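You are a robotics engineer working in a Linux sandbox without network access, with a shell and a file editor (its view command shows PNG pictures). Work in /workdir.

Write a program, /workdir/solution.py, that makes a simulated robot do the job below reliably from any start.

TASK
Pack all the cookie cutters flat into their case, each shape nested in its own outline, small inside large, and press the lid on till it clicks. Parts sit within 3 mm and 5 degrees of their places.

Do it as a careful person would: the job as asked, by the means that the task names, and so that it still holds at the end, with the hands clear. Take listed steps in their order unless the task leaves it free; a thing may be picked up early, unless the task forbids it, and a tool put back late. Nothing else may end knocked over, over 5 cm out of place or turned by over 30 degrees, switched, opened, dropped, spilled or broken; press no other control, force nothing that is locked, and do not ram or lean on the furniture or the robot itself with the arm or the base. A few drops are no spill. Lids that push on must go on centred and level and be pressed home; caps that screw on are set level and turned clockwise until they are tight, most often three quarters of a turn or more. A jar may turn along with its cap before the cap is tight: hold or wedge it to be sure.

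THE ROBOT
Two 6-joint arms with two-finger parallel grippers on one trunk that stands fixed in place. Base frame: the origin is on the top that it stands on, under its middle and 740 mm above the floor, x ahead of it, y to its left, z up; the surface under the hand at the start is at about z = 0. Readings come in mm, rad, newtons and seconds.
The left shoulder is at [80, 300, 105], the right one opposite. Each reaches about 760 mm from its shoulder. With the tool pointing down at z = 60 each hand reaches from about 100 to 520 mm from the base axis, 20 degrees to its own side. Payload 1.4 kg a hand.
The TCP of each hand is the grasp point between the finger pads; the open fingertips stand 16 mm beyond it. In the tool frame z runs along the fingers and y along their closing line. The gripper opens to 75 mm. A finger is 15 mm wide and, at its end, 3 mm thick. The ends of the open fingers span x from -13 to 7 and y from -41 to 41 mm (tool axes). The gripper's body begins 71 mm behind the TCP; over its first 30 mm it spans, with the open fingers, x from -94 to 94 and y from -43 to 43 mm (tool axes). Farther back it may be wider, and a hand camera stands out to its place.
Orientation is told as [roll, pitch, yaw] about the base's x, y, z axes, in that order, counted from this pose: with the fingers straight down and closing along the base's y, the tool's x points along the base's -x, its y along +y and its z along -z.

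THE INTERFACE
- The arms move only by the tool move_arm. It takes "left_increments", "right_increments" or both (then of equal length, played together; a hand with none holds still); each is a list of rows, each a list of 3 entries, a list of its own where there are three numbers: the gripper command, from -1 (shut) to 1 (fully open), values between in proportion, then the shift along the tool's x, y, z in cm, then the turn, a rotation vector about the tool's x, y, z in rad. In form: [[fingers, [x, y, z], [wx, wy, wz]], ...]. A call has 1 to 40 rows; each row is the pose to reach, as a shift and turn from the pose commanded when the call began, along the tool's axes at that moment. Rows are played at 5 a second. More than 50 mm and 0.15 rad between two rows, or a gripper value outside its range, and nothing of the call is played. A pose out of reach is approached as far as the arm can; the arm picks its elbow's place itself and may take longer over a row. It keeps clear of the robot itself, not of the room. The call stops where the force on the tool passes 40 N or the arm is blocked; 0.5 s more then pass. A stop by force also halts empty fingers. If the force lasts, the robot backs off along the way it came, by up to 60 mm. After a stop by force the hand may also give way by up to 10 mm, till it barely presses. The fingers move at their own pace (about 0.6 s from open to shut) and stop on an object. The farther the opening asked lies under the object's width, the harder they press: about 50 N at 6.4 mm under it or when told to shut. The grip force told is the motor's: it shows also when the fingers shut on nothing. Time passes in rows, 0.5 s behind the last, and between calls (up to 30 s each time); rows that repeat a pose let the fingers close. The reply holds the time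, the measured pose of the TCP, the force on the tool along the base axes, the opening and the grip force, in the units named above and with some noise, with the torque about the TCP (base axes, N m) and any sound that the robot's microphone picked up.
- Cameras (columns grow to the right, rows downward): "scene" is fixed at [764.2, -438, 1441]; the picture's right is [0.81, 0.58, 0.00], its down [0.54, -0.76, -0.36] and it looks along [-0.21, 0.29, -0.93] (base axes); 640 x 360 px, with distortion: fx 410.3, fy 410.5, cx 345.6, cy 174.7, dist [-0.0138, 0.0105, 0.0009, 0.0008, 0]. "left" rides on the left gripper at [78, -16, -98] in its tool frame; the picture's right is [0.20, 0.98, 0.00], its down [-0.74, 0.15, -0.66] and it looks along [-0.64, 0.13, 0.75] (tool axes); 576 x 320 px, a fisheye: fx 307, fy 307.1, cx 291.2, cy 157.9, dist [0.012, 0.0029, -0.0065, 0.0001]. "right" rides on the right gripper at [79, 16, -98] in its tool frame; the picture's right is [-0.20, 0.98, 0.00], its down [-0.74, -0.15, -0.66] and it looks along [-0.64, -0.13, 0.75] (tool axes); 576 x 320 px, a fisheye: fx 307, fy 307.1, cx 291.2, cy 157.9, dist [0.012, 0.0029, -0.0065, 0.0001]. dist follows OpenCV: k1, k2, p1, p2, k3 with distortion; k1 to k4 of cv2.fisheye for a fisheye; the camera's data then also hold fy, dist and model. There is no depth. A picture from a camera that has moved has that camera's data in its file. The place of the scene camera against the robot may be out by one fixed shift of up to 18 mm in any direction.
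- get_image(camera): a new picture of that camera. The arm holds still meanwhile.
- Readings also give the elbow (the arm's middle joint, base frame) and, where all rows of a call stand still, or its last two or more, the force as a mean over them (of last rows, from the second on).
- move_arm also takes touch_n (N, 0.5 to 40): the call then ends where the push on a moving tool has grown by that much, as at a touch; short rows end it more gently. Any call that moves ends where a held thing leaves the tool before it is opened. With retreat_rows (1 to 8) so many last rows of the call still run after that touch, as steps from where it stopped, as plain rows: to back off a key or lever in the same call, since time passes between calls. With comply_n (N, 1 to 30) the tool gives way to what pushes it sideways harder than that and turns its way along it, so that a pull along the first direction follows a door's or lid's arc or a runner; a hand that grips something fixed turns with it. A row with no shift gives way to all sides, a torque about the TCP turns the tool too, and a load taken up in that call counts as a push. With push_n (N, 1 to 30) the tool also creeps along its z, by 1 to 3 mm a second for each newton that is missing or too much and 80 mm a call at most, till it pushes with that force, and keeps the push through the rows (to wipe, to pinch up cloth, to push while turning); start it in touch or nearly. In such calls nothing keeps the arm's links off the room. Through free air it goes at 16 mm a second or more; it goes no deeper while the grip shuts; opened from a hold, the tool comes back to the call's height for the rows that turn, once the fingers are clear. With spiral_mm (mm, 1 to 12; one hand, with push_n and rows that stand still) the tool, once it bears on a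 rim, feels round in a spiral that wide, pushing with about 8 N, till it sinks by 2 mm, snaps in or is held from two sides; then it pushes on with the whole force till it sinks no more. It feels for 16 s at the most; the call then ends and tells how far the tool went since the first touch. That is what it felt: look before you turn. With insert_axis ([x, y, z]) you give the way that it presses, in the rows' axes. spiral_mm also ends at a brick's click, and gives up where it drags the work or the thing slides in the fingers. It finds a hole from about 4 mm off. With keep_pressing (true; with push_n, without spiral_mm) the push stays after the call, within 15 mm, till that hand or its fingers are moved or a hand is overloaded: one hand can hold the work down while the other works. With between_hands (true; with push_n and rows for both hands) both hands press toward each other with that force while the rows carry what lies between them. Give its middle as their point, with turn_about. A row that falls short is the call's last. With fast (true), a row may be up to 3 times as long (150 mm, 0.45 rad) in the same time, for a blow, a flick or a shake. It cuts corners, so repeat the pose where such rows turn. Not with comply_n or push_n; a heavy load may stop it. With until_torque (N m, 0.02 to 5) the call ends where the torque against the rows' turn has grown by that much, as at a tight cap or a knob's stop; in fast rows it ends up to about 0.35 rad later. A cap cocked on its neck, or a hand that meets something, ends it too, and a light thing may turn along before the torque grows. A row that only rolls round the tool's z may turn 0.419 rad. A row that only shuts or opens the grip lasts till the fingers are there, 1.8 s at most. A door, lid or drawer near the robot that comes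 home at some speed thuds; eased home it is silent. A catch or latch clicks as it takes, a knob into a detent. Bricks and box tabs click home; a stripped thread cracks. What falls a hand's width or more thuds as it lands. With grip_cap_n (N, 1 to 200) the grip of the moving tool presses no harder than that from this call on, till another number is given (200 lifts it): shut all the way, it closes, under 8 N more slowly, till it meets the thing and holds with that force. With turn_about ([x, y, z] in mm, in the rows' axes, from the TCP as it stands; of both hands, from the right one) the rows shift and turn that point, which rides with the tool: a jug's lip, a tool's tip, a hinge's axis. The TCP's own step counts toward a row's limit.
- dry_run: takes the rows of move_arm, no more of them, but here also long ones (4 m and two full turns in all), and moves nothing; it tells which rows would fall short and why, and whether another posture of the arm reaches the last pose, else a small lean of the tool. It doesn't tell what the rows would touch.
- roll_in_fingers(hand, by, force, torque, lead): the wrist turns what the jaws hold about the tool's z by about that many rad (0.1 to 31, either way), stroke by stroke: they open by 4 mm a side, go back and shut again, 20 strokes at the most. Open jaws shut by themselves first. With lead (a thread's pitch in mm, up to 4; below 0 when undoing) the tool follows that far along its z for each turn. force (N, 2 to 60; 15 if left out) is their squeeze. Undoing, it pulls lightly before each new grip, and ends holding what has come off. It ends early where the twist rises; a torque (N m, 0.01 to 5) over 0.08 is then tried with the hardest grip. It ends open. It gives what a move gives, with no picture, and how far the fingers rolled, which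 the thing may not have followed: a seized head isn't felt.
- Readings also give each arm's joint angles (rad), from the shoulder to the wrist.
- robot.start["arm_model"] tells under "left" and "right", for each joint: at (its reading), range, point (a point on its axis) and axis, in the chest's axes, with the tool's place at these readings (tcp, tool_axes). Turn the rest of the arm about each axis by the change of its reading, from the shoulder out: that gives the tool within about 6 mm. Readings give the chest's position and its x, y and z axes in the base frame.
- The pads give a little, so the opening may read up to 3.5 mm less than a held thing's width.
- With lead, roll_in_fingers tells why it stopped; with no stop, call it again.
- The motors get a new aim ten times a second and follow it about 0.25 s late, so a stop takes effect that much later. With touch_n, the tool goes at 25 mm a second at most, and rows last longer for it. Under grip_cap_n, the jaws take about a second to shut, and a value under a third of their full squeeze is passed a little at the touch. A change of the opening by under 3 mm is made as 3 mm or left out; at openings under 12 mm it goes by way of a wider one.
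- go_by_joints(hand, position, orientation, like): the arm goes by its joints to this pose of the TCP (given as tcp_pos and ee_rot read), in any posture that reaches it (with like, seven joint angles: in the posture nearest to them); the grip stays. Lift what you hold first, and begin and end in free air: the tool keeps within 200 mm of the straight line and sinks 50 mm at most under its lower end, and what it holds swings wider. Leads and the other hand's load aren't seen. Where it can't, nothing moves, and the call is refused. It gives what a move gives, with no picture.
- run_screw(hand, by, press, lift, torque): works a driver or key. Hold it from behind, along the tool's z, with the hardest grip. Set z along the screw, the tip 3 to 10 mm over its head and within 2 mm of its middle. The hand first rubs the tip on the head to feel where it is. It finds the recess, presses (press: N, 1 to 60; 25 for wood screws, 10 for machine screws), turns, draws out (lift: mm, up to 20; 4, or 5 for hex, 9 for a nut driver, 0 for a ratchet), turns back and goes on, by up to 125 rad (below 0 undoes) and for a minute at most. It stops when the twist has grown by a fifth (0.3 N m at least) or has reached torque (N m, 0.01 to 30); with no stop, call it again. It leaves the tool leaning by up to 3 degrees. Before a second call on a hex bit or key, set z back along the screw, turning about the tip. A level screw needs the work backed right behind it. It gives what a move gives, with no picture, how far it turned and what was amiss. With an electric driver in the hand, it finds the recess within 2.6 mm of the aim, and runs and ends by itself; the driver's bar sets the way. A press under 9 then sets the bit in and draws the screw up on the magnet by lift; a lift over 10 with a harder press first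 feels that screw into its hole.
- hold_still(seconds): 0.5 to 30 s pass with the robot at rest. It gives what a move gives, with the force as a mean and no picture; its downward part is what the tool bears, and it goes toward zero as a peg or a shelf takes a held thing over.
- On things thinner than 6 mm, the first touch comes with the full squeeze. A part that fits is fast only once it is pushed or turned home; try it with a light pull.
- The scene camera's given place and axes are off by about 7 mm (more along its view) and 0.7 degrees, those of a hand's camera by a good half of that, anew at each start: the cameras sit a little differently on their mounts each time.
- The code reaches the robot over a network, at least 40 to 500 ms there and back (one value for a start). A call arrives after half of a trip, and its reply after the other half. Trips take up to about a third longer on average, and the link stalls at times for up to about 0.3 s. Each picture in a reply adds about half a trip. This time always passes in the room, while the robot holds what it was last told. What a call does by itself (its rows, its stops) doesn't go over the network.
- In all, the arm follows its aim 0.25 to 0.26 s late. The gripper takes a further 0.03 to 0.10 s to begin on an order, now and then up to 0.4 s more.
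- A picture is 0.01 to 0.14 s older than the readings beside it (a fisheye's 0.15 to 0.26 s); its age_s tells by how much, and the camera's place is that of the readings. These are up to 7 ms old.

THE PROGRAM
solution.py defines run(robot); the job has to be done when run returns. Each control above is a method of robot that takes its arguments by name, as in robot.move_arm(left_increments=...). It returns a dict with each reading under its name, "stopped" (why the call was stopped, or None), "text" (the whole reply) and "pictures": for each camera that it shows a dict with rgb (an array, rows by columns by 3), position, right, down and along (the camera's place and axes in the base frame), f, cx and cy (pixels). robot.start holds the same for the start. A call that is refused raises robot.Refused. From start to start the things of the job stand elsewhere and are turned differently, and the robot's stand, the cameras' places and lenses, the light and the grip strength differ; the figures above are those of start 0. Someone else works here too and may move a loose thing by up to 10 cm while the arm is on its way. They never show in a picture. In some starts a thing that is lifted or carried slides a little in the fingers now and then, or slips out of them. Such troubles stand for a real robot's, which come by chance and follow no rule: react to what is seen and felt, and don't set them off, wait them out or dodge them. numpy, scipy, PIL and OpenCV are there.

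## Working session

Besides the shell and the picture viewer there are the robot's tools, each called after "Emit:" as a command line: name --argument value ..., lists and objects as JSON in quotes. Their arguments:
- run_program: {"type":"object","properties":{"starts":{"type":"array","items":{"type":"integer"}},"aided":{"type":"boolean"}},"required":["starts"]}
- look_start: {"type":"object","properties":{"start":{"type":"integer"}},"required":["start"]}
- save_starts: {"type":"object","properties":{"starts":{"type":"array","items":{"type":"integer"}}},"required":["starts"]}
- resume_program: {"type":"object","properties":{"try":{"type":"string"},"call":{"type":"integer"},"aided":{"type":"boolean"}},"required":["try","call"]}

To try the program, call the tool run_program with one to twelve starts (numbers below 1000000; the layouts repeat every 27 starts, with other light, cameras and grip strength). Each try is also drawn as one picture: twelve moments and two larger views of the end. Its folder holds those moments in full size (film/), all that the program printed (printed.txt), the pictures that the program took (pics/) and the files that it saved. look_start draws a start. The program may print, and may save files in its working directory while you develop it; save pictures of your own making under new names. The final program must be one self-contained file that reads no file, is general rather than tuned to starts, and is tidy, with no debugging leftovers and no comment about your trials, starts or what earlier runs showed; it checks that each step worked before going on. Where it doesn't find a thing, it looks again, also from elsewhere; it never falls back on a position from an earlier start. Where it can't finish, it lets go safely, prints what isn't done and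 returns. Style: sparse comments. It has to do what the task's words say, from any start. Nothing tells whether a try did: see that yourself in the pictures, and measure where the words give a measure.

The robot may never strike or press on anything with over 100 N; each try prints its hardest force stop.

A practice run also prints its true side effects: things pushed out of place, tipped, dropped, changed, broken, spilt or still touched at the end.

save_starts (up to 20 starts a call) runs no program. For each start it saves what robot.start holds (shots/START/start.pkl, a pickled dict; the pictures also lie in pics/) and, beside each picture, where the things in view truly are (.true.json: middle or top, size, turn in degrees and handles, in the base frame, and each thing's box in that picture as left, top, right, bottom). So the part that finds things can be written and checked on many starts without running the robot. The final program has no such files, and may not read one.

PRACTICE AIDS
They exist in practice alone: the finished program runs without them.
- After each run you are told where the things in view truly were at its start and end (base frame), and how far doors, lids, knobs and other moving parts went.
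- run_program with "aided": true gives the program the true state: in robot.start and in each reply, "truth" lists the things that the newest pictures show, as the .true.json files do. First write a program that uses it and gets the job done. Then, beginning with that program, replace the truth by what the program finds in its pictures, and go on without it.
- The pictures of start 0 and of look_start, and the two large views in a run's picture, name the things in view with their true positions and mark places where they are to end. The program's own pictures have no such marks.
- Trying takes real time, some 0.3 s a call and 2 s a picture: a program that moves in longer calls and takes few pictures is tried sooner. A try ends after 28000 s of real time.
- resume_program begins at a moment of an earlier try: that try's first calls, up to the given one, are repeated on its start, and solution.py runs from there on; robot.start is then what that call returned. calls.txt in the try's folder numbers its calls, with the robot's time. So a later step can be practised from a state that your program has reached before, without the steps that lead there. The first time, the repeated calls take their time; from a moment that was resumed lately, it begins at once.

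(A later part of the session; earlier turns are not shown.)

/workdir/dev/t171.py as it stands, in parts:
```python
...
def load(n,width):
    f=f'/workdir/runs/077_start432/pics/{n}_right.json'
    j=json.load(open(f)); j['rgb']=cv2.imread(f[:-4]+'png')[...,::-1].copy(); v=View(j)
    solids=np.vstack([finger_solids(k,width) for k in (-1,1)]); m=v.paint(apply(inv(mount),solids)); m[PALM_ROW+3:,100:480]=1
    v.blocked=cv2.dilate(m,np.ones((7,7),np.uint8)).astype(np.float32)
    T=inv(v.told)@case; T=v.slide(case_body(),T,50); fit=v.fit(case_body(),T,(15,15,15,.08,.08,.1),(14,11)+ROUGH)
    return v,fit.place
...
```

```bash
cd /workdir; ls runs/082_start462/pics | grep png | sort -n | sed 's/.png//;s/_right/r/;s/_scene/s/;s/_left/l/' | tr '\n' ' '
```

```text
000l 000r 000s 006s 014r 019r 025r 030s 031s 036s 040r 045r 048r 051r 056r 060r 062r 066r 070r 071s 075r 081r 083r 087r 092r 095r 099r 102r 103s 109r 114r 116r 121r 125r 131r 134r 138r 139s 143r 148r 150r 155r 160r 164r 167r 170r 174r 175s 180r 185r 187r 189r 191r 194r 196r 198r 207r 213r 217s 221r 223r 226r 232r 236r 242r 246r 251r 254r 257r 258s 262r 266r 268r 271r 277r 283r 288r 292r 295r 297r 300r 301s 305r 309r 311r 315r 319r 325r 332r 336r 338r 341r 344r 345s 349r 353r 355r 359r 364r 367r 371r 376r 381r 385r 388r 389s 393r 397r 399r 402r 406r 411r 414r 419r 424r 426r 429r 430s 434r 438r 440r 443r 447r 454r 458r 462r 467r 471r 474r 478r 479s 483r 487r 489r 493r 497r 503r 508r 514r 519r 524r 528r 534r 539r 546r 549r 552r 557r 563r 566r 569r 570s 574r 578r 580r 584r 588r 593r 599r 603r 607r 610r 613r 614s 618r 622r 624r 626r 628r 630r 632r 634r 642r 648r 652s 656r 658r 661r 666r 670r 674r 678r 681r 685r 687r 691r 698r 700r 703r 706r 709r 711r 716r 720r 722r 725r 731r 733s 737r 741r 743r 745s 749r 753r 760r 764r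 768r 772r 776s 780r 784r 788r 789s 793r 797r 801r 802s 806r 807s 811r 812s 816r 817s 821r 822s 826r 827s 831r 832s 836r 837s 841r 842s 846r 847s 851r 852s 856r 857s 861r 862s 866r 867s 871r 872s 876r 877s 881r 882s 886r 887s 891r 892s 897r 898s 902r 903s 907r 908s 912r 913s 917r 918s 923r 924s 928r 929s 933r 934s 938r 939s 944r 945s 947s 951r 955r 959r 960s 964r 965s 969r 970s 974r 975s 979r 980s 990s 994r 998r 1006s 1010r 1021s 1025r 1029r 1033r 1034s 1038r 1039s 1043r 1044s 1048r 1052r 1056r 1057s 1061r 1062s 1066r 1067s 1071r 1072s 1076r 1077s 1081r 1082s 1087r 1088s 1092r 1093s 1097r 1098s 1103r 1104s 1108r 1109s 1113r 1114s 1118r 1119s 1123r 1124s 1128r 1129s 1133r 1134s 1138r 1139s 1144r 1145s 1150r 1151s 1155r 1156s 1161r 1162s 1166r 1167s 1172r 1173s 1178r 1179s 1183r 1184s 1189r 1190s 1194r 1195s 1200r 1201s 1206r 1207s 1208s 1212r 1216r 1220r 1221s 1225r 1226s 1230r 1231s 1235r 1236s 1240r 1241s 1245r 1246s 1250r 1251s 1255r 1256s 1260r 1261s 1266r 1267s 1272r 1273s 1277r 1278s 1282r 1283s 1287r 1288s 1292r 1293s 1297r 1298s 1302r 1303s 1307r 1308s 1312r 1313s 1317r 1318s 1322r 1323s 1328r 1329s 1333r 1334s 1338r 1339s 1343r 1344s 1348r 1349s 1353r 1354s 1359r 1360s 1365r 1366s 1367s 1371r 1375r 1379r 1380s 1384r 1385s 1389r 1390s 1395r 1396s 1401r 1402s 1406r 1407s 1411r 1412s 1416r 1417s 1421r 1422s 1426r 1427s 1432r 1433s 1437r 1438s 1442r 1443s 1447r 1448s 1456s 1460r 1464r 1473s 1478r 1482r 1486r 1487s 1491r 1492s 1496r 1497s 1501r 1502s 1506r 1507s 1511r 1512s 1516r 1517s 1521r 1522s 1527r 1528s 1532r 1533s 1537r 1538s 1542r 1543s 1547r 1548s 1552r 1553s 1558r 1559s 1564r 1565s 1569r 1570s 1574r 1575s 1580r 1581s 1585r 1586s 1591r 1592s 1598r 1599s 1603r 1604s 1609r 1610s 1615r 1616s 1621r 1622s 1626r 1627s 1632r 1633s 1638r 1639s 1640s 1644r 1648r 1652r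 1653s 1657r 1658s 1662r 1663s 1667r 1668s 1672r 1673s 1677r 1678s 1682r 1683s 1687r 1688s 1692r 1693s 1698r 1699s 1704r 1705s 1709r 1710s 1714r 1715s 1719r 1720s 1724r 1725s 1729r 1730s 1734r 1735s 1739r 1740s 1744r 1745s 1749r 1750s 1754r 1755s 1759r 1760s 1764r 1765s 1769r 1770s 1774r 1775s 1779r 1780s 1784r 1785s 1790r 1791s 1796r 1797s 1798s 1802r 1806r 1810r 1811s 1815r 1816s 1820r 1821s 1826r 1827s 1832r 1833s 1837r 1838s 1842r 1843s 1847r 1848s 1852r 1853s 1857r 1858s 1863r 1864s 1868r 1869s 1873r 1874s 1878r 1879s 1883r 1884s 1888r 1889s 1893r 1894s 1898r 1899s 1903r 1904s 1908r 1909s 1913r 1914s 1918r 1919s 1923r 1924s 1928r 1929s 1933r 1934s 1938r 1939s 1943r 1944s 1948r 1949s 1953r 1954s 1956s 1961r 1965r 1969r 1970s 1974r 1975s 1979r 1980s 1984r 1985s 1989r 1990s 1994r 1995s 1999r 2000s 2004r 2005s 2009r 2010s 2014r 2015s 2019r 2020s 2024r 2025s 2029r 2030s 2034r 2035s 2039r 2040s 2044r 2045s 2049r 2050s 2054r 2055s 2059r 2060s 2064r 2065s 2069r 2070s 2074r 2075s 2079r 2080s 2085r 2086s 2091r 2092s 2096r 2097s 2101r 2102s 2106r 2107s 2112r 2113s 2115s 2119r 2123r 2127r 2128s 2132r 2133s 2137r 2138s 2142r 2143s 2147r 2148s 2152r 2153s 2157r 2158s 2162r 2163s 2167r 2168s 2173r 2174s 2179r 2180s 2185r 2186s 2190r 2191s 2195r 2196s 2200r 2201s 2206r 2207s 2211r 2212s 2216r 2217s 2222r 2223s 2227r 2228s 2233r 2234s 2239r 2240s 2244r 2245s 2249r 2250s 2254r 2255s 2259r 2260s 2264r 2265s 2270r 2271s 2276r 2277s 2278s 2282r 2286r 2290r 2291s 2295r 2296s 2300r 2301s 2305r 2306s 2310r 2311s 2315r 2316s 2320r 2321s 2325r 2326s 2330r 2331s 2336r 2337s 2342r 2343s 2347r 2348s 2352r 2353s 2357r 2358s 2362r 2363s 2367r 2368s 2372r 2373s 2377r 2378s 2382r 2383s 2387r 2388s 2392r 2393s 2398r 2399s 2403r 2404s 2408r 2409s 2413r 2414s 2418r 2419s 2423r 2424s 2429r 2430s 2435r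 2436s 2437s 2441r 2445r 2449r 2450s 2454r 2455s 2459r 2460s 2465r 2466s 2471r 2472s 2476r 2477s 2482r 2484r 2489r 2493r 2497s 2502r 2503s 2508r 2512r 2514r 2518r 2522r 2526s 2530r 2532s 2536r 2540r 2542r 2546r 2550r 2554r 2556r 2560r 2564r 2567r 2568r 2573r 2576r 2579r 2580s 2584r 2586r 2590r 2594r 2597r 2602r 2605r 2607r 2608r 2611r 2618r 2621r 2622s 2626r 2630r 2634r 2638r 2642r 2646r 2650r 2655r 2657r 2676r 2680r 2682r 2685r 2690r 2694r 2698r 2723r 
```

View /workdir/runs/082_start462/film.png

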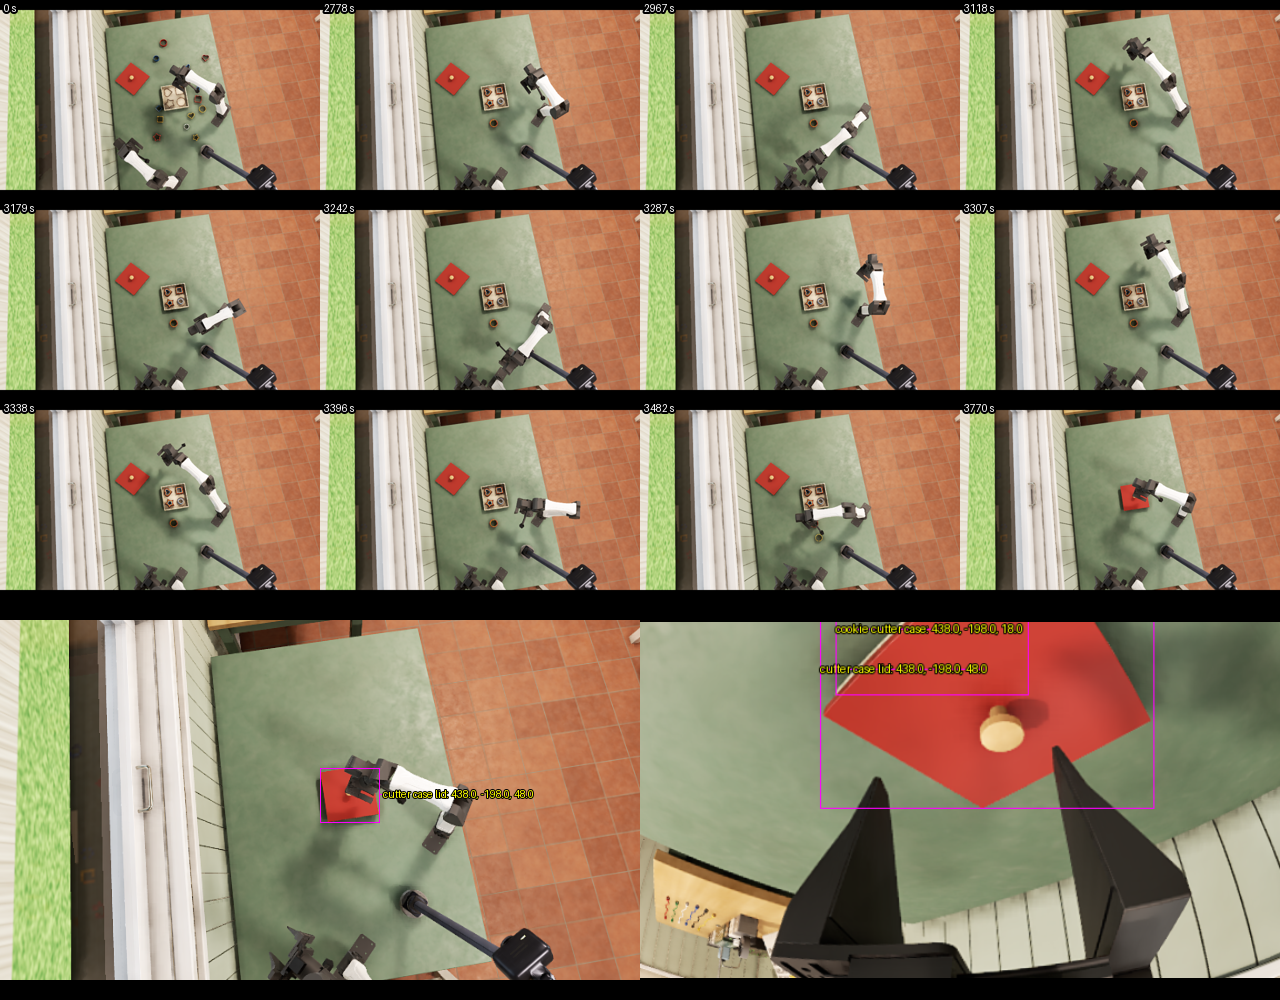

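```bash
cd /workdir && cmp solution.py dev/final_082.py && echo same && cat dev/t168.py && ls runs | tail -15 && ls runs/082_start462 | head
```

```text
same
import json,glob,pickle,sys,re
from sol import *
CASE={420:(269,-297,135),421:(438,-198,-45),422:(438,-198,-45),423:(403,-233,-45),425:(368,-127,-45),428:(438,-198,-45),429:(269,-297,135),430:(368,-127,-45),431:(368,-127,-45),438:(500,-80,0),440:(368,-198,-45),454:(368,198,-135)}
rows=[]
for s,(x,y,a) in CASE.items():
    side='left' if s==454 else 'right'; case=flat(x,y,np.radians(a))
    st=pickle.load(open(f'/workdir/shots/{s%27}/start.pkl','rb')); mount=inv(read_pose(st,side))@View(st['pictures'][side]).told
    F=sorted(glob.glob(f'/workdir/runs/076_start{s}/pics/*_{side}.json'),key=lambda f:-int(f.split('/')[-1].split('_')[0]))
    best={}; good=0
    for f in F[:70]:
        j=json.load(open(f)); j['rgb']=cv2.imread(f[:-4]+'png')[...,::-1].copy(); v=View(j)
        if not v.inside(v.pixel(apply(inv(v.told),case[:3,3])),20) or norm(v.told[:2,3]-case[:2,3])>200: continue
        solids=np.vstack([finger_solids(k,60) for k in (-1,1)]); m=v.paint(apply(inv(mount),solids)); m[PALM_ROW+3:,100:480]=1
        v.blocked=cv2.dilate(m,np.ones((9,9),np.uint8)).astype(np.float32)
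        cont=lambda T:[(cutter_body(sh,0),T@flat(*p,0,CASE_FLOOR)) for sh,p in POCKETS.items()]
        T=inv(v.told)@case; T=v.slide(case_body(),T,50,cont(T)); fit=v.fit(case_body(),T,(15,15,15,.08,.08,.1),(14,11)+ROUGH,cont(T))
        if not fit.good(.55,60): continue
        good+=1
        for sh,p in POCKETS.items():
            seat=fit.place@flat(*p,0,CASE_FLOOR); out=[]
            for level in range(4 if sh=='round' else 3):
                oth=[(cutter_body(sh,l),seat) for l in range(4 if sh=='round' else 3) if l!=level]+[(case_body(),fit.place)]
                c=v.fit(cutter_body(sh,level),seat,(2,2,.3,.008,.008,.05),(4,3,2,2),oth); d=twist(inv(seat)@c.place)
                out.append((c.share*(c.count>20),norm(d[:2]),abs(np.degrees(d[5]))*(sh!='round')))
            out=np.array(out); eye=inv(seat)[:3,3]; q=out[:,0].min()-.5*norm(eye[:2])/eye[2]
            if q>best.get(sh,(-9,))[0]:
                g=np.stack(np.meshgrid(np.linspace(-42,42,105),np.linspace(42,-42,105)),-1)
                uv=v.pixel(apply(seat,np.dstack([g,g[...,0]*0+HEIGHT]))).astype(np.float32)
                best[sh]=(q,out,cv2.remap(j['rgb'][...,::-1].copy(),uv,None,cv2.INTER_CUBIC))
        if good==4: break
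    print(s,' | '.join(f"{sh[:2]} {best[sh][1][:,1].max():.1f}mm {best[sh][1][:,2].max():.1f}d sh{best[sh][1][:,0].min():.2f}" for sh in best))
    col=np.vstack([best[sh][2] for sh in POCKETS]); cv2.putText(col,str(s),(2,12),0,.45,(0,0,0),2); rows.append(col)
cv2.imwrite('../pics/nests076.png',np.hstack(rows))
081_start32
081_start38
081_start432
082_start459
082_start460
082_start462
082_start464
082_start465
082_start467
082_start469
082_start473
082_start475
082_start478
082_start480
082_start483
calls.txt
film
film.png
pics
printed.txt
solution.py
```

View /workdir/pics/s469.png

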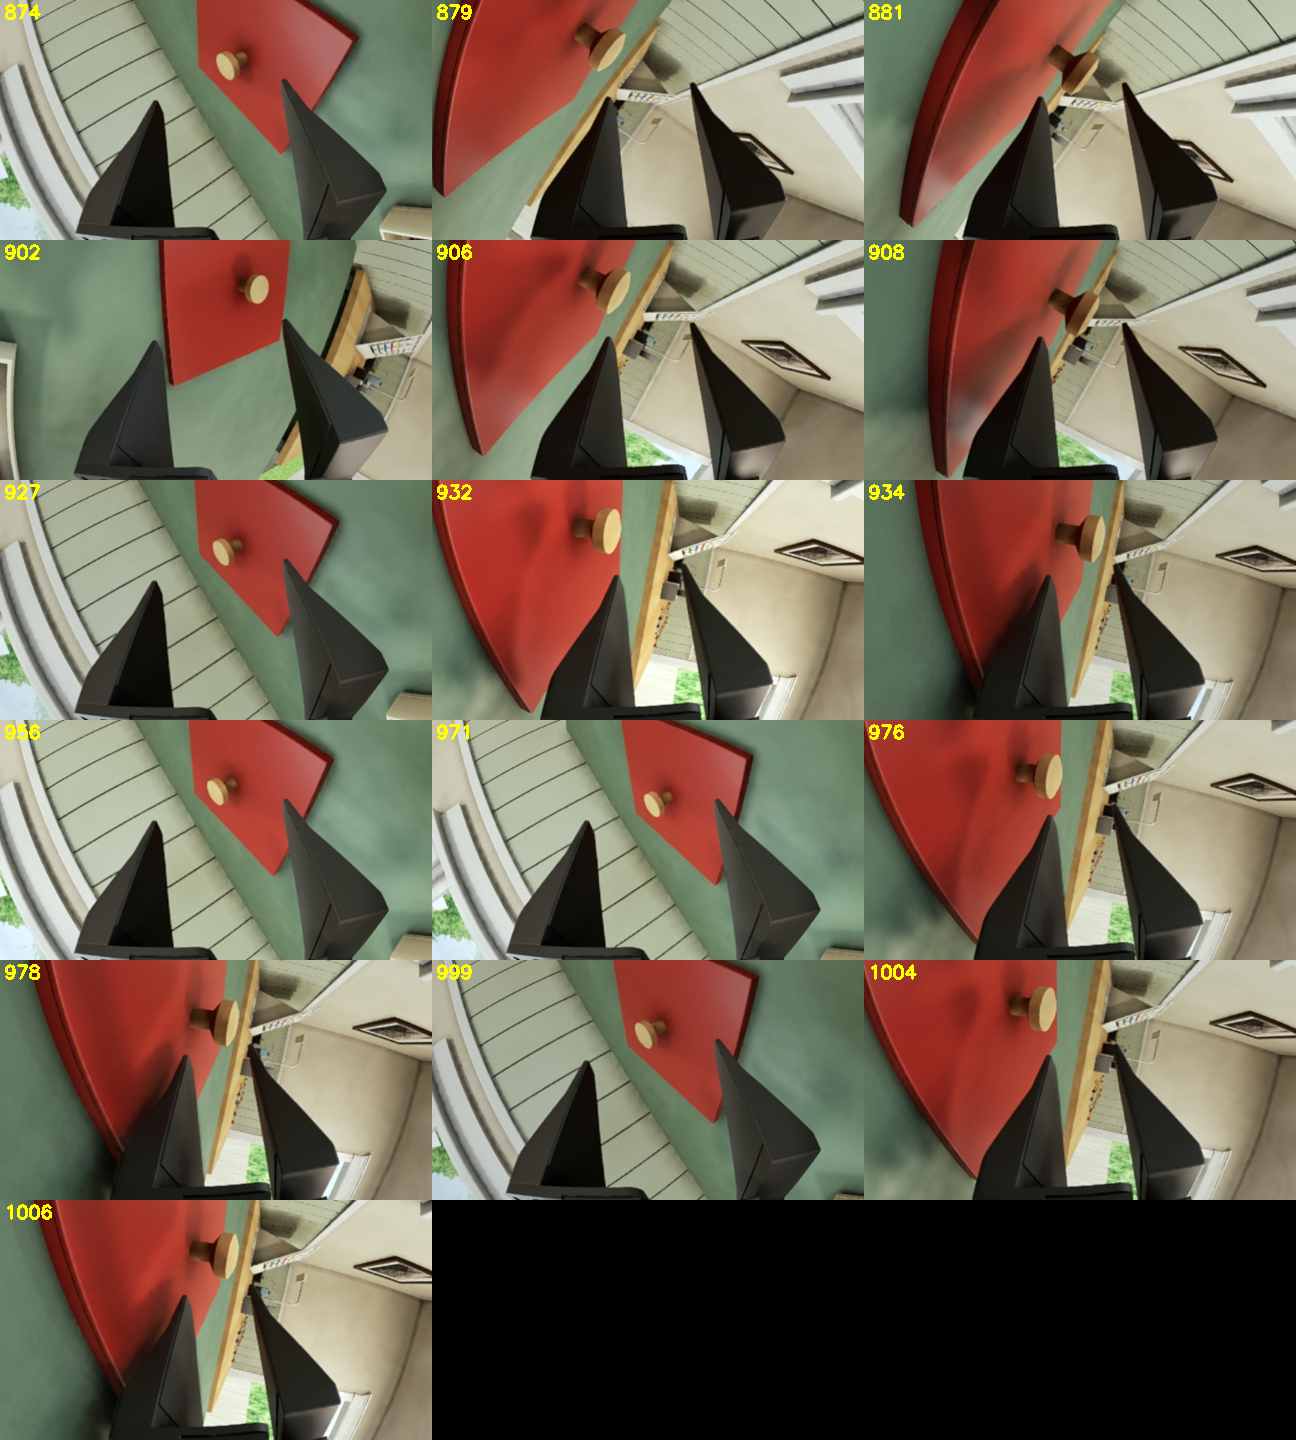

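```bash
cd /workdir && for s in 459 460 462 464 465 467 469 473 475 478 480 483; do echo "== $s"; tail -n 3 runs/082_start$s/printed.txt; done; sed -n '868,915p' runs/082_start469/calls.txt | cut -c1-260
```

```text
== 459
The cutters are packed and the lid has clicked shut.
== 460
Trying again: the small heart cutter is not on its seat.
Trying again: the fingers did not get down beside the large star cutter.
The cutters are packed and the lid has clicked shut.
== 462
Trying again: a medium cutter was not found.
Trying again: the medium round cutter is not where it was.
The cutters are packed and the lid has clicked shut.
== 464
The cutters are packed and the lid has clicked shut.
== 465
Trying again: the large square cutter sits too badly in the fingers.
Trying again: the lid did not click.
The cutters are packed and the lid has clicked shut.
== 467
The cutters are packed and the lid has clicked shut.
== 469
Trying again: the fingers missed the lid.
Trying again: the fingers missed the lid.
Not done, as the fingers missed the lid. Not packed: none. The lid is not on.
== 473
Trying again: the tiny round cutter is not where it was.
The cutters are packed and the lid has clicked shut.
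== 475
Trying again: the medium square cutter is not where it was.
The cutters are packed and the lid has clicked shut.
== 478
The cutters are packed and the lid has clicked shut.
== 480
The large star cutter has slipped out of the fingers.
Trying again: the fingers did not get down beside the large star cutter.
The cutters are packed and the lid has clicked shut.
== 483
Trying again: the medium star cutter is not on its seat.
The cutters are packed and the lid has clicked shut.
868 1105.4 s move_arm
869 1110.9 s move_arm
870 1116.4 s move_arm
871 1118.5 s move_arm
872 1118.7 s dry_run
873 1120.3 s move_arm
874 1121.3 s go_by_joints
875 1121.5 s get_image
876 1122.5 s dry_run
877 1128.0 s move_arm
878 1130.3 s move_arm
879 1131.2 s go_by_joints
880 1131.4 s get_image
881 1133.0 s dry_run
882 1138.5 s move_arm
883 1141.5 s move_arm
884 1142.4 s go_by_joints
885 1142.6 s get_image
886 1144.6 s move_arm
887 1144.8 s get_image
888 1146.2 s move_arm
889 1149.1 s move_arm
890 1151.5 s move_arm
891 1154.4 s move_arm
892 1158.1 s move_arm
893 1163.6 s move_arm
894 1164.5 s move_arm
895 1167.7 s move_arm
896 1171.2 s move_arm
897 1174.5 s move_arm
898 1175.8 s move_arm
899 1181.2 s move_arm
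900 1184.3 s move_arm
901 1184.5 s dry_run
902 1186.0 s move_arm
903 1186.9 s go_by_joints
904 1187.2 s dry_run
905 1192.7 s move_arm
906 1195.5 s move_arm
907 1196.4 s go_by_joints
908 1196.6 s get_image
909 1197.6 s dry_run
910 1201.9 s move_arm
911 1202.8 s go_by_joints
912 1205.3 s move_arm
913 1206.5 s move_arm
914 1207.8 s move_arm
915 1209.1 s move_arm
```

```bash
cd /workdir && cat src/80_lid.py; ls shots | head -40; ls shots/0; python3 - <<'E'
import json,glob
for s in (459,460,462,464,465,467,469,473,475,478,480,483):
    f=glob.glob(f'/workdir/shots/{s%27}/pics/*scene*.true.json')
    j=json.load(open(f[0]))
    things=j if isinstance(j,list) else j.get('things',j)
    for t in things:
        if 'case' in t.get('name','') and 'lid' not in t.get('name',''): print(s,s%27,{k:t[k] for k in t if k!='box'})
E
```

```text
class Closer(Packer):
    """Fetches the lid and presses it on."""

    def __init__(self, robot):
        super().__init__(robot)
        self.clicked = False

    def see_lid(self, lid, view=None, wide=False):
        view, back = view or self.look(), inv(self.arm.camera())
        start, others = back @ lid.place, [(case_body(), back @ self.table.case)] if lid.place[2, 3] < 8 else []
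        fit = view.fit(lid.body, start, (15, 15, 4, .03, .03, .1), ROUGH, others)
        for height, lean in ((0, .08), (17, .2), (CASE_RIM, .2)):
            if fit.good(.7, 50) and not (wide and height == 0):
                break
            starts = [view.slide(lid.body, back @ levelled(lid.place, height) @ flat(0, 0, turn), 60)
                      for turn in np.arange(-5, 6) * .14]
            fits = [view.fit(lid.body, T, (25, 25, 15, lean, lean, .1), ROUGH, others * (height == 0)) for T in starts]
            fit = max(fits + [fit], key=lambda f: f.count)
        log('lid', fit.share, fit.count, twist(inv(start) @ fit.place) * [1, 1, 1, 1e3, 1e3, 1e3])  #D
        if not fit.good(.55, 50):
            self.table.trust['lid'] = .35
            raise Trouble('the lid is not where it was')
        place = self.arm.camera() @ fit.place
        if tilt_of(place) < .08 and (place[2, 3] < 10 or gap(place, self.table.case)[0] > 200):
            self.arm.learn('thing', fit, wide)
            place = self.arm.camera() @ fit.place
            place = levelled(place, np.clip(place[2, 3], -3, 3))
        self.table.add(lid, place)

    def find_lid(self):
        table = self.table
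        for attempt in range(4):
            if table.lid is not None:
                lid = Lid(table.lid)
                try:
                    view = self.go_and_look(apply(lid.place, LID_TOP * UP), attempt, heights=(110, 150, 200))
                    self.see_lid(lid, view, wide=True)
                    return lid
                except Trouble as trouble:
                    print(f'Looking again: {trouble}.')
            self.stand_back(attempt)
        raise Trouble('the lid was not found')

    def drag(self, lid, firm):
        """Pinches a far lid's knob, takes up some of its weight and slides it nearer. False if this arm cannot."""
        arm, plan = self.arm, self.plan

        def grips():
            return (grip for grip in plan.knob_pinches(lid.place, firm)[:8] if plan.lane(lid.place, grip))

        grip = self.reach(lid, grips, self.see_lid)
        if grip is None:
            return False
        lane = plan.lane(lid.place, grip)
        if lane:
            self.shut(lid, grip, 20.)
            rolls = 22 < grip.width < 30  # such a grip tips the lid up by itself
            start, rises = arm.tool(), np.interp(range(len(lane)), (4, len(lane) - 1), (0, 0) if rolls else (11, 4))
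            if arm.follow([plan.lifted(arm.q, rises[0])], step=8, free=False) and arm.width > 8:
                arm.follow([arm.angles(raised(T, rise) @ start) for T, rise in zip(lane, rises)], step=16, free=False)
                self.table.lid = levelled(arm.tool() @ grip.shut)
            log('dragged', firm, grip.width, self.table.lid[:2, 3], arm.width, (arm.tool() - start)[2, 3])  #D
        self.back_off(grip)
        self.climb()
        return True

    def push(self, lid):
        """Pushes a far lid from the side with the shut fingers. False if that gains nothing."""
        arm = self.arm
        for poses, place in itertools.islice(self.plan.lid_pushes(levelled(lid.place)), 6):
            stroke, tip = [arm.angles(T) for T in poses], pose(apply(poses[0], 16 * UP))
            path = self.way_to(self.plan.lifted(stroke[0], 30), stroke)
            if path:
                arm.opening = 0
                self.travel(path)
                self.move([self.plan.lifted(stroke[0], rise) for rise in (20, 10, 0)], step=12, free=False)
                arm.sink(inv(poses[0]) @ tip, tip)
                log('push from', arm.miss(np.eye(4), poses[0])[:3], apply(arm.tool(), (0, 0, 16)), 'lid', lid.place[:2, 3], yaw_of(lid.place), self.plan.polar(lid.place[:2, 3])[1])  #D
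                self.table.lid = place
                self.move(stroke[1:], step=8, free=False)
                log('push to', arm.miss(np.eye(4), poses[-1])[:3], apply(arm.tool(), (0, 0, 16)), 'lid', place[:2, 3], yaw_of(place), self.plan.polar(place[:2, 3])[1])  #D
                self.move([arm.angles(arm.tool() @ pose((-8, 0, 0)))], step=8, free=False)
                self.climb()
                return True
        return False

    def take_lid(self):
        """Picks the lid up, after bringing it nearer if it is far. False if this arm gets no further."""
        for attempt in range(14):
            lid = self.find_lid()
            if self.pick(lid, lambda: self.plan.knob_grips(lid.place), self.see_lid):
                return True
            if not (attempt % 4 == 3 and self.push(lid) or self.drag(lid, firm=True) or attempt < 4 and self.push(lid)
                    or not self.nearer_to_idle(lid) and self.drag(lid, firm=False)):
                return False
        raise Trouble('the lid could not be brought near')

    def fetch_lid(self):
        """Ends with the lid in a grip that suits the case."""
        for regrips in range(6):
            if self.held is not None:
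                suits = tilt_of(self.grasp @ DOWN) < .38 and self.plan.lid_seats(inv(self.grasp)).min() < np.inf
                if self.arm is self.main and self.attempts < 3 and (suits or regrips > 3):
                    return
                self.set_aside(lambda place: any(grip.cost < 50 for grip in self.plan.knob_grips(place)))
                if self.attempts > 2:
                    self.find_case()
            if self.arm is not self.main:
                self.change_arms()
            if not self.take_lid() and self.nearer_to_idle(Lid(self.table.lid)):
                self.change_arms()
                self.take_lid()
            if self.held is None:
                raise Trouble('the lid is out of reach')
        raise Trouble('the lid could not be gripped well')

    def sight_case(self, seat):
        """The held lid hides the case, so this looks at it from either side."""
        arm, plan = self.arm, self.plan
        arm.loosen()
        over, seen = raised(seat, 16) @ inv(self.grasp), 0
        for side in (1, -1):
            shifts = [np.r_[distance * unit_at(side * angle), 0]
                      for distance in (190, 160, 220) for angle in (1.4, 1.1, 1.7, .7)]
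            poses = [pose(levelled(over @ DOWN)[:3, :3] @ (shift * [-1, 1, 1])) @ over for shift in shifts]
            if self.go_to_first([T for T in poses if plan.rate(T, arm.width) < 4]):
                view = self.look()
                self.see_held(view)
                seen += self.see_case(view, wide=True) is not None
        if not seen:
            self.table.trust['case'] = .35
            raise Trouble('the case is not where it was')

    def seat_lid(self, attempt):
        """Hooks a lowered corner of the lid over the case, draws it against the walls and levels the lid."""
        arm, plan, table = self.arm, self.plan, self.table
        turns = [flat(0, 0, k * PI / 2, CASE_RIM) for k in range(4)]
        margins = np.array([arm.margin(table.case @ T @ inv(self.grasp)) for T in turns])
        turn = turns[np.argmin(np.minimum(plan.lid_seats(inv(self.grasp)), 99 - margins))]
        self.sight_case(table.case @ turn)
        seat = table.case @ turn
        ways = [np.r_[unit_at(PI / 4 + corner * PI / 2), 0] for corner in attempt + np.arange(4)]
        way = max(ways, key=lambda way: min(plan.clearance(arm.angles(seat @ pose(12 * way) @ inv(self.grasp))), 15))

        def lid_at(out, height, lean):
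            return seat @ pose(out * way + height * UP, lean * np.cross(UP, way))

        if not self.go_to_first([lid_at(9, 20, .06) @ inv(self.grasp)]):
            raise Trouble('there is no clear way to the case')
        self.see_held(self.look())
        self.move([arm.angles(lid_at(9, 6, .06) @ inv(self.grasp))], step=8)
        arm.heard, tolerance = '', np.array([1.2, 1.2, 1, .012, .012, .006])
        for goal in (lid_at(9, 1.5, .06), lid_at(2, 1.5, .06)):
            arm.trim(self.grasp, goal, tolerance)
            log('seat', arm.miss(self.grasp, goal) * [1, 1, 1, 1e3, 1e3, 1e3])  #D
        for goal in (lid_at(-4, 1, .06), lid_at(-4, -3, .03), lid_at(-2, -8, 0)):
            self.move([arm.angles(goal @ inv(self.grasp))], step=4, free=False)
            log('seat', arm.miss(self.grasp, seat) * [1, 1, 1, 1e3, 1e3, 1e3])  #D
        return seat

    def press_lid(self, seat):
        """Settles the lid with a wiggle, then presses harder and harder till it clicks."""
        arm = self.arm

        def press(q, force, step):
            order = arm.pressed(q, force)
            arm.play(arm.spaced([arm.aim, order], step, False) + [order])
            log('press', force, arm.miss(self.grasp, seat) * [1, 1, 1, 1e3, 1e3, 1e3], arm.reply[arm.side + '_force'], arm.heard)  #D
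            self.clicked = 'snap' in arm.heard or 'click' in arm.heard

        rest = arm.angles(raised(seat, -8) @ inv(self.grasp))
        for turn in (0, .03, -.03, 0):
            press(rest + [0, 0, 0, 0, 0, turn], 5, 6)
        seated, rest = arm.miss(self.grasp, seat)[2] < -6.5, arm.q
        for force in (14, 20, 26, 32, 38, 46, 56):
            if seated and not self.clicked and arm.width > 20:
                press(rest, force, 9)
        arm.play(arm.spaced([arm.aim, arm.q], 14, False))
        if not self.clicked:
            raise Trouble('the lid did not click' if seated else 'the lid did not settle on the case')

    def close(self):
        if not self.clicked:
            self.fetch_lid()
            self.attempts += 1
            self.press_lid(self.seat_lid(len(self.plan.shunned)))
        if self.held is not None:
            self.let_go(50)
        self.climb()
        lid = Lid(raised(self.table.case, CASE_RIM - 11))
        self.see_lid(lid, self.go_and_look(apply(lid.place, LID_TOP * UP), len(self.plan.shunned), heights=(150, 200)))
        log('END', twist(inv(self.table.case) @ lid.place))  #D
        if gap(lid.place, self.table.case)[0] > 45 or tilt_of(lid.place) > .06:
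            raise Trouble('the lid does not lie level on the case')


0
1
10
11
12
13
14
15
16
17
18
19
2
20
21
22
23
24
25
26
3
4
5
6
7
8
9
pics
start.pkl
459 0 {'name': 'cookie cutter case', 'centre': [438.0, -198.0, 18.0], 'size': [192.0, 192.0, 35.0], 'yaw': -45.0, 'tilt': 0, 'foot_top_z': [0.0, 35.0]}
460 1 {'name': 'cookie cutter case', 'centre': [320.0, -300.0, 18.0], 'size': [192.0, 192.0, 35.0], 'yaw': -90.0, 'tilt': 0, 'foot_top_z': [0.0, 35.0]}
462 3 {'name': 'cookie cutter case', 'centre': [438.0, -198.0, 18.0], 'size': [192.0, 192.0, 35.0], 'yaw': -45.0, 'tilt': 0, 'foot_top_z': [0.0, 35.0]}
464 5 {'name': 'cookie cutter case', 'centre': [368.0, -127.0, 18.0], 'size': [192.0, 192.0, 35.0], 'yaw': -45.0, 'tilt': 0, 'foot_top_z': [0.0, 35.0]}
465 6 {'name': 'cookie cutter case', 'centre': [500.0, -80.0, 18.0], 'size': [192.0, 192.0, 35.0], 'yaw': 0.0, 'tilt': 0, 'foot_top_z': [0.0, 35.0]}
467 8 {'name': 'cookie cutter case', 'centre': [368.0, -198.0, 18.0], 'size': [192.0, 192.0, 35.0], 'yaw': -45.0, 'tilt': 0, 'foot_top_z': [0.0, 35.0]}
469 10 {'name': 'cookie cutter case', 'centre': [438.0, -198.0, 18.0], 'size': [192.0, 192.0, 35.0], 'yaw': -45.0, 'tilt': 0, 'foot_top_z': [0.0, 35.0]}
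473 14 {'name': 'cookie cutter case', 'centre': [368.0, -127.0, 18.0], 'size': [192.0, 192.0, 35.0], 'yaw': -45.0, 'tilt': 0, 'foot_top_z': [0.0, 35.0]}
475 16 {'name': 'cookie cutter case', 'centre': [438.0, -198.0, 18.0], 'size': [192.0, 192.0, 35.0], 'yaw': -45.0, 'tilt': 0, 'foot_top_z': [0.0, 35.0]}
478 19 {'name': 'cookie cutter case', 'centre': [368.0, -127.0, 18.0], 'size': [192.0, 192.0, 35.0], 'yaw': -45.0, 'tilt': 0, 'foot_top_z': [0.0, 35.0]}
480 21 {'name': 'cookie cutter case', 'centre': [438.0, -198.0, 18.0], 'size': [192.0, 192.0, 35.0], 'yaw': -45.0, 'tilt': 0, 'foot_top_z': [0.0, 35.0]}
483 24 {'name': 'cookie cutter case', 'centre': [269.0, -297.0, 18.0], 'size': [192.0, 192.0, 35.0], 'yaw': 135.0, 'tilt': 0, 'foot_top_z': [0.0, 35.0]}
```

```bash
cd /workdir/dev && sed -e 's/^CASE=.*/CASE={459:(438,-198,-45),460:(320,-300,-90),462:(438,-198,-45),464:(368,-127,-45),465:(500,-80,0),467:(368,-198,-45),469:(438,-198,-45),473:(368,-127,-45),475:(438,-198,-45),478:(368,-127,-45),480:(438,-198,-45),483:(269,-297,135)}/' -e 's/076/082/g' -e 's/F\[:70\]/F[:140]/' t168.py > t180.py && time python3 t180.py
```

```text
459 st 0.5mm 0.8d sh0.76 | he 1.9mm 0.8d sh0.68 | ro 1.3mm 0.0d sh0.76 | sq 1.3mm 1.4d sh0.82
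460 st 1.6mm 0.4d sh0.83 | he 2.2mm 2.0d sh0.36 | ro 1.1mm 0.0d sh0.58 | sq 1.8mm 0.7d sh0.71
462 st 1.0mm 0.4d sh0.79 | he 2.2mm 0.7d sh0.75 | ro 2.1mm 0.0d sh0.78 | sq 0.9mm 0.4d sh0.86
464 st 1.3mm 0.6d sh0.60 | he 1.5mm 0.5d sh0.80 | ro 1.3mm 0.0d sh0.81 | sq 0.8mm 0.1d sh0.80
465 st 0.9mm 1.8d sh0.00 | he 1.9mm 0.7d sh0.80 | ro 1.0mm 0.0d sh0.75 | sq 1.6mm 0.9d sh0.82
467 st 1.0mm 0.7d sh0.71 | he 1.1mm 0.5d sh0.66 | ro 1.3mm 0.0d sh0.65 | sq 1.0mm 0.1d sh0.94
469 st 1.8mm 1.1d sh0.75 | he 2.0mm 1.1d sh0.75 | ro 1.2mm 0.0d sh0.81 | sq 0.8mm 1.1d sh0.89
473 st 2.0mm 0.6d sh0.67 | he 1.5mm 0.9d sh0.60 | ro 1.8mm 0.0d sh0.61 | sq 2.0mm 0.8d sh0.88
475 st 1.8mm 0.4d sh0.80 | he 1.5mm 0.3d sh0.60 | ro 1.3mm 0.0d sh0.74 | sq 0.5mm 0.3d sh0.90
478 st 0.8mm 0.9d sh0.75 | he 0.9mm 0.9d sh0.79 | ro 0.8mm 0.0d sh0.59 | sq 0.8mm 0.6d sh0.76
480 st 1.0mm 0.2d sh0.86 | he 0.5mm 1.3d sh0.77 | ro 2.1mm 0.0d sh0.71 | sq 1.0mm 0.5d sh0.94
483 st 1.4mm 1.2d sh0.84 | he 1.3mm 1.8d sh0.85 | ro 1.4mm 0.0d sh0.68 | sq 1.2mm 0.6d sh0.79
real	0m28.393s
user	0m27.094s
sys	0m0.655s
```

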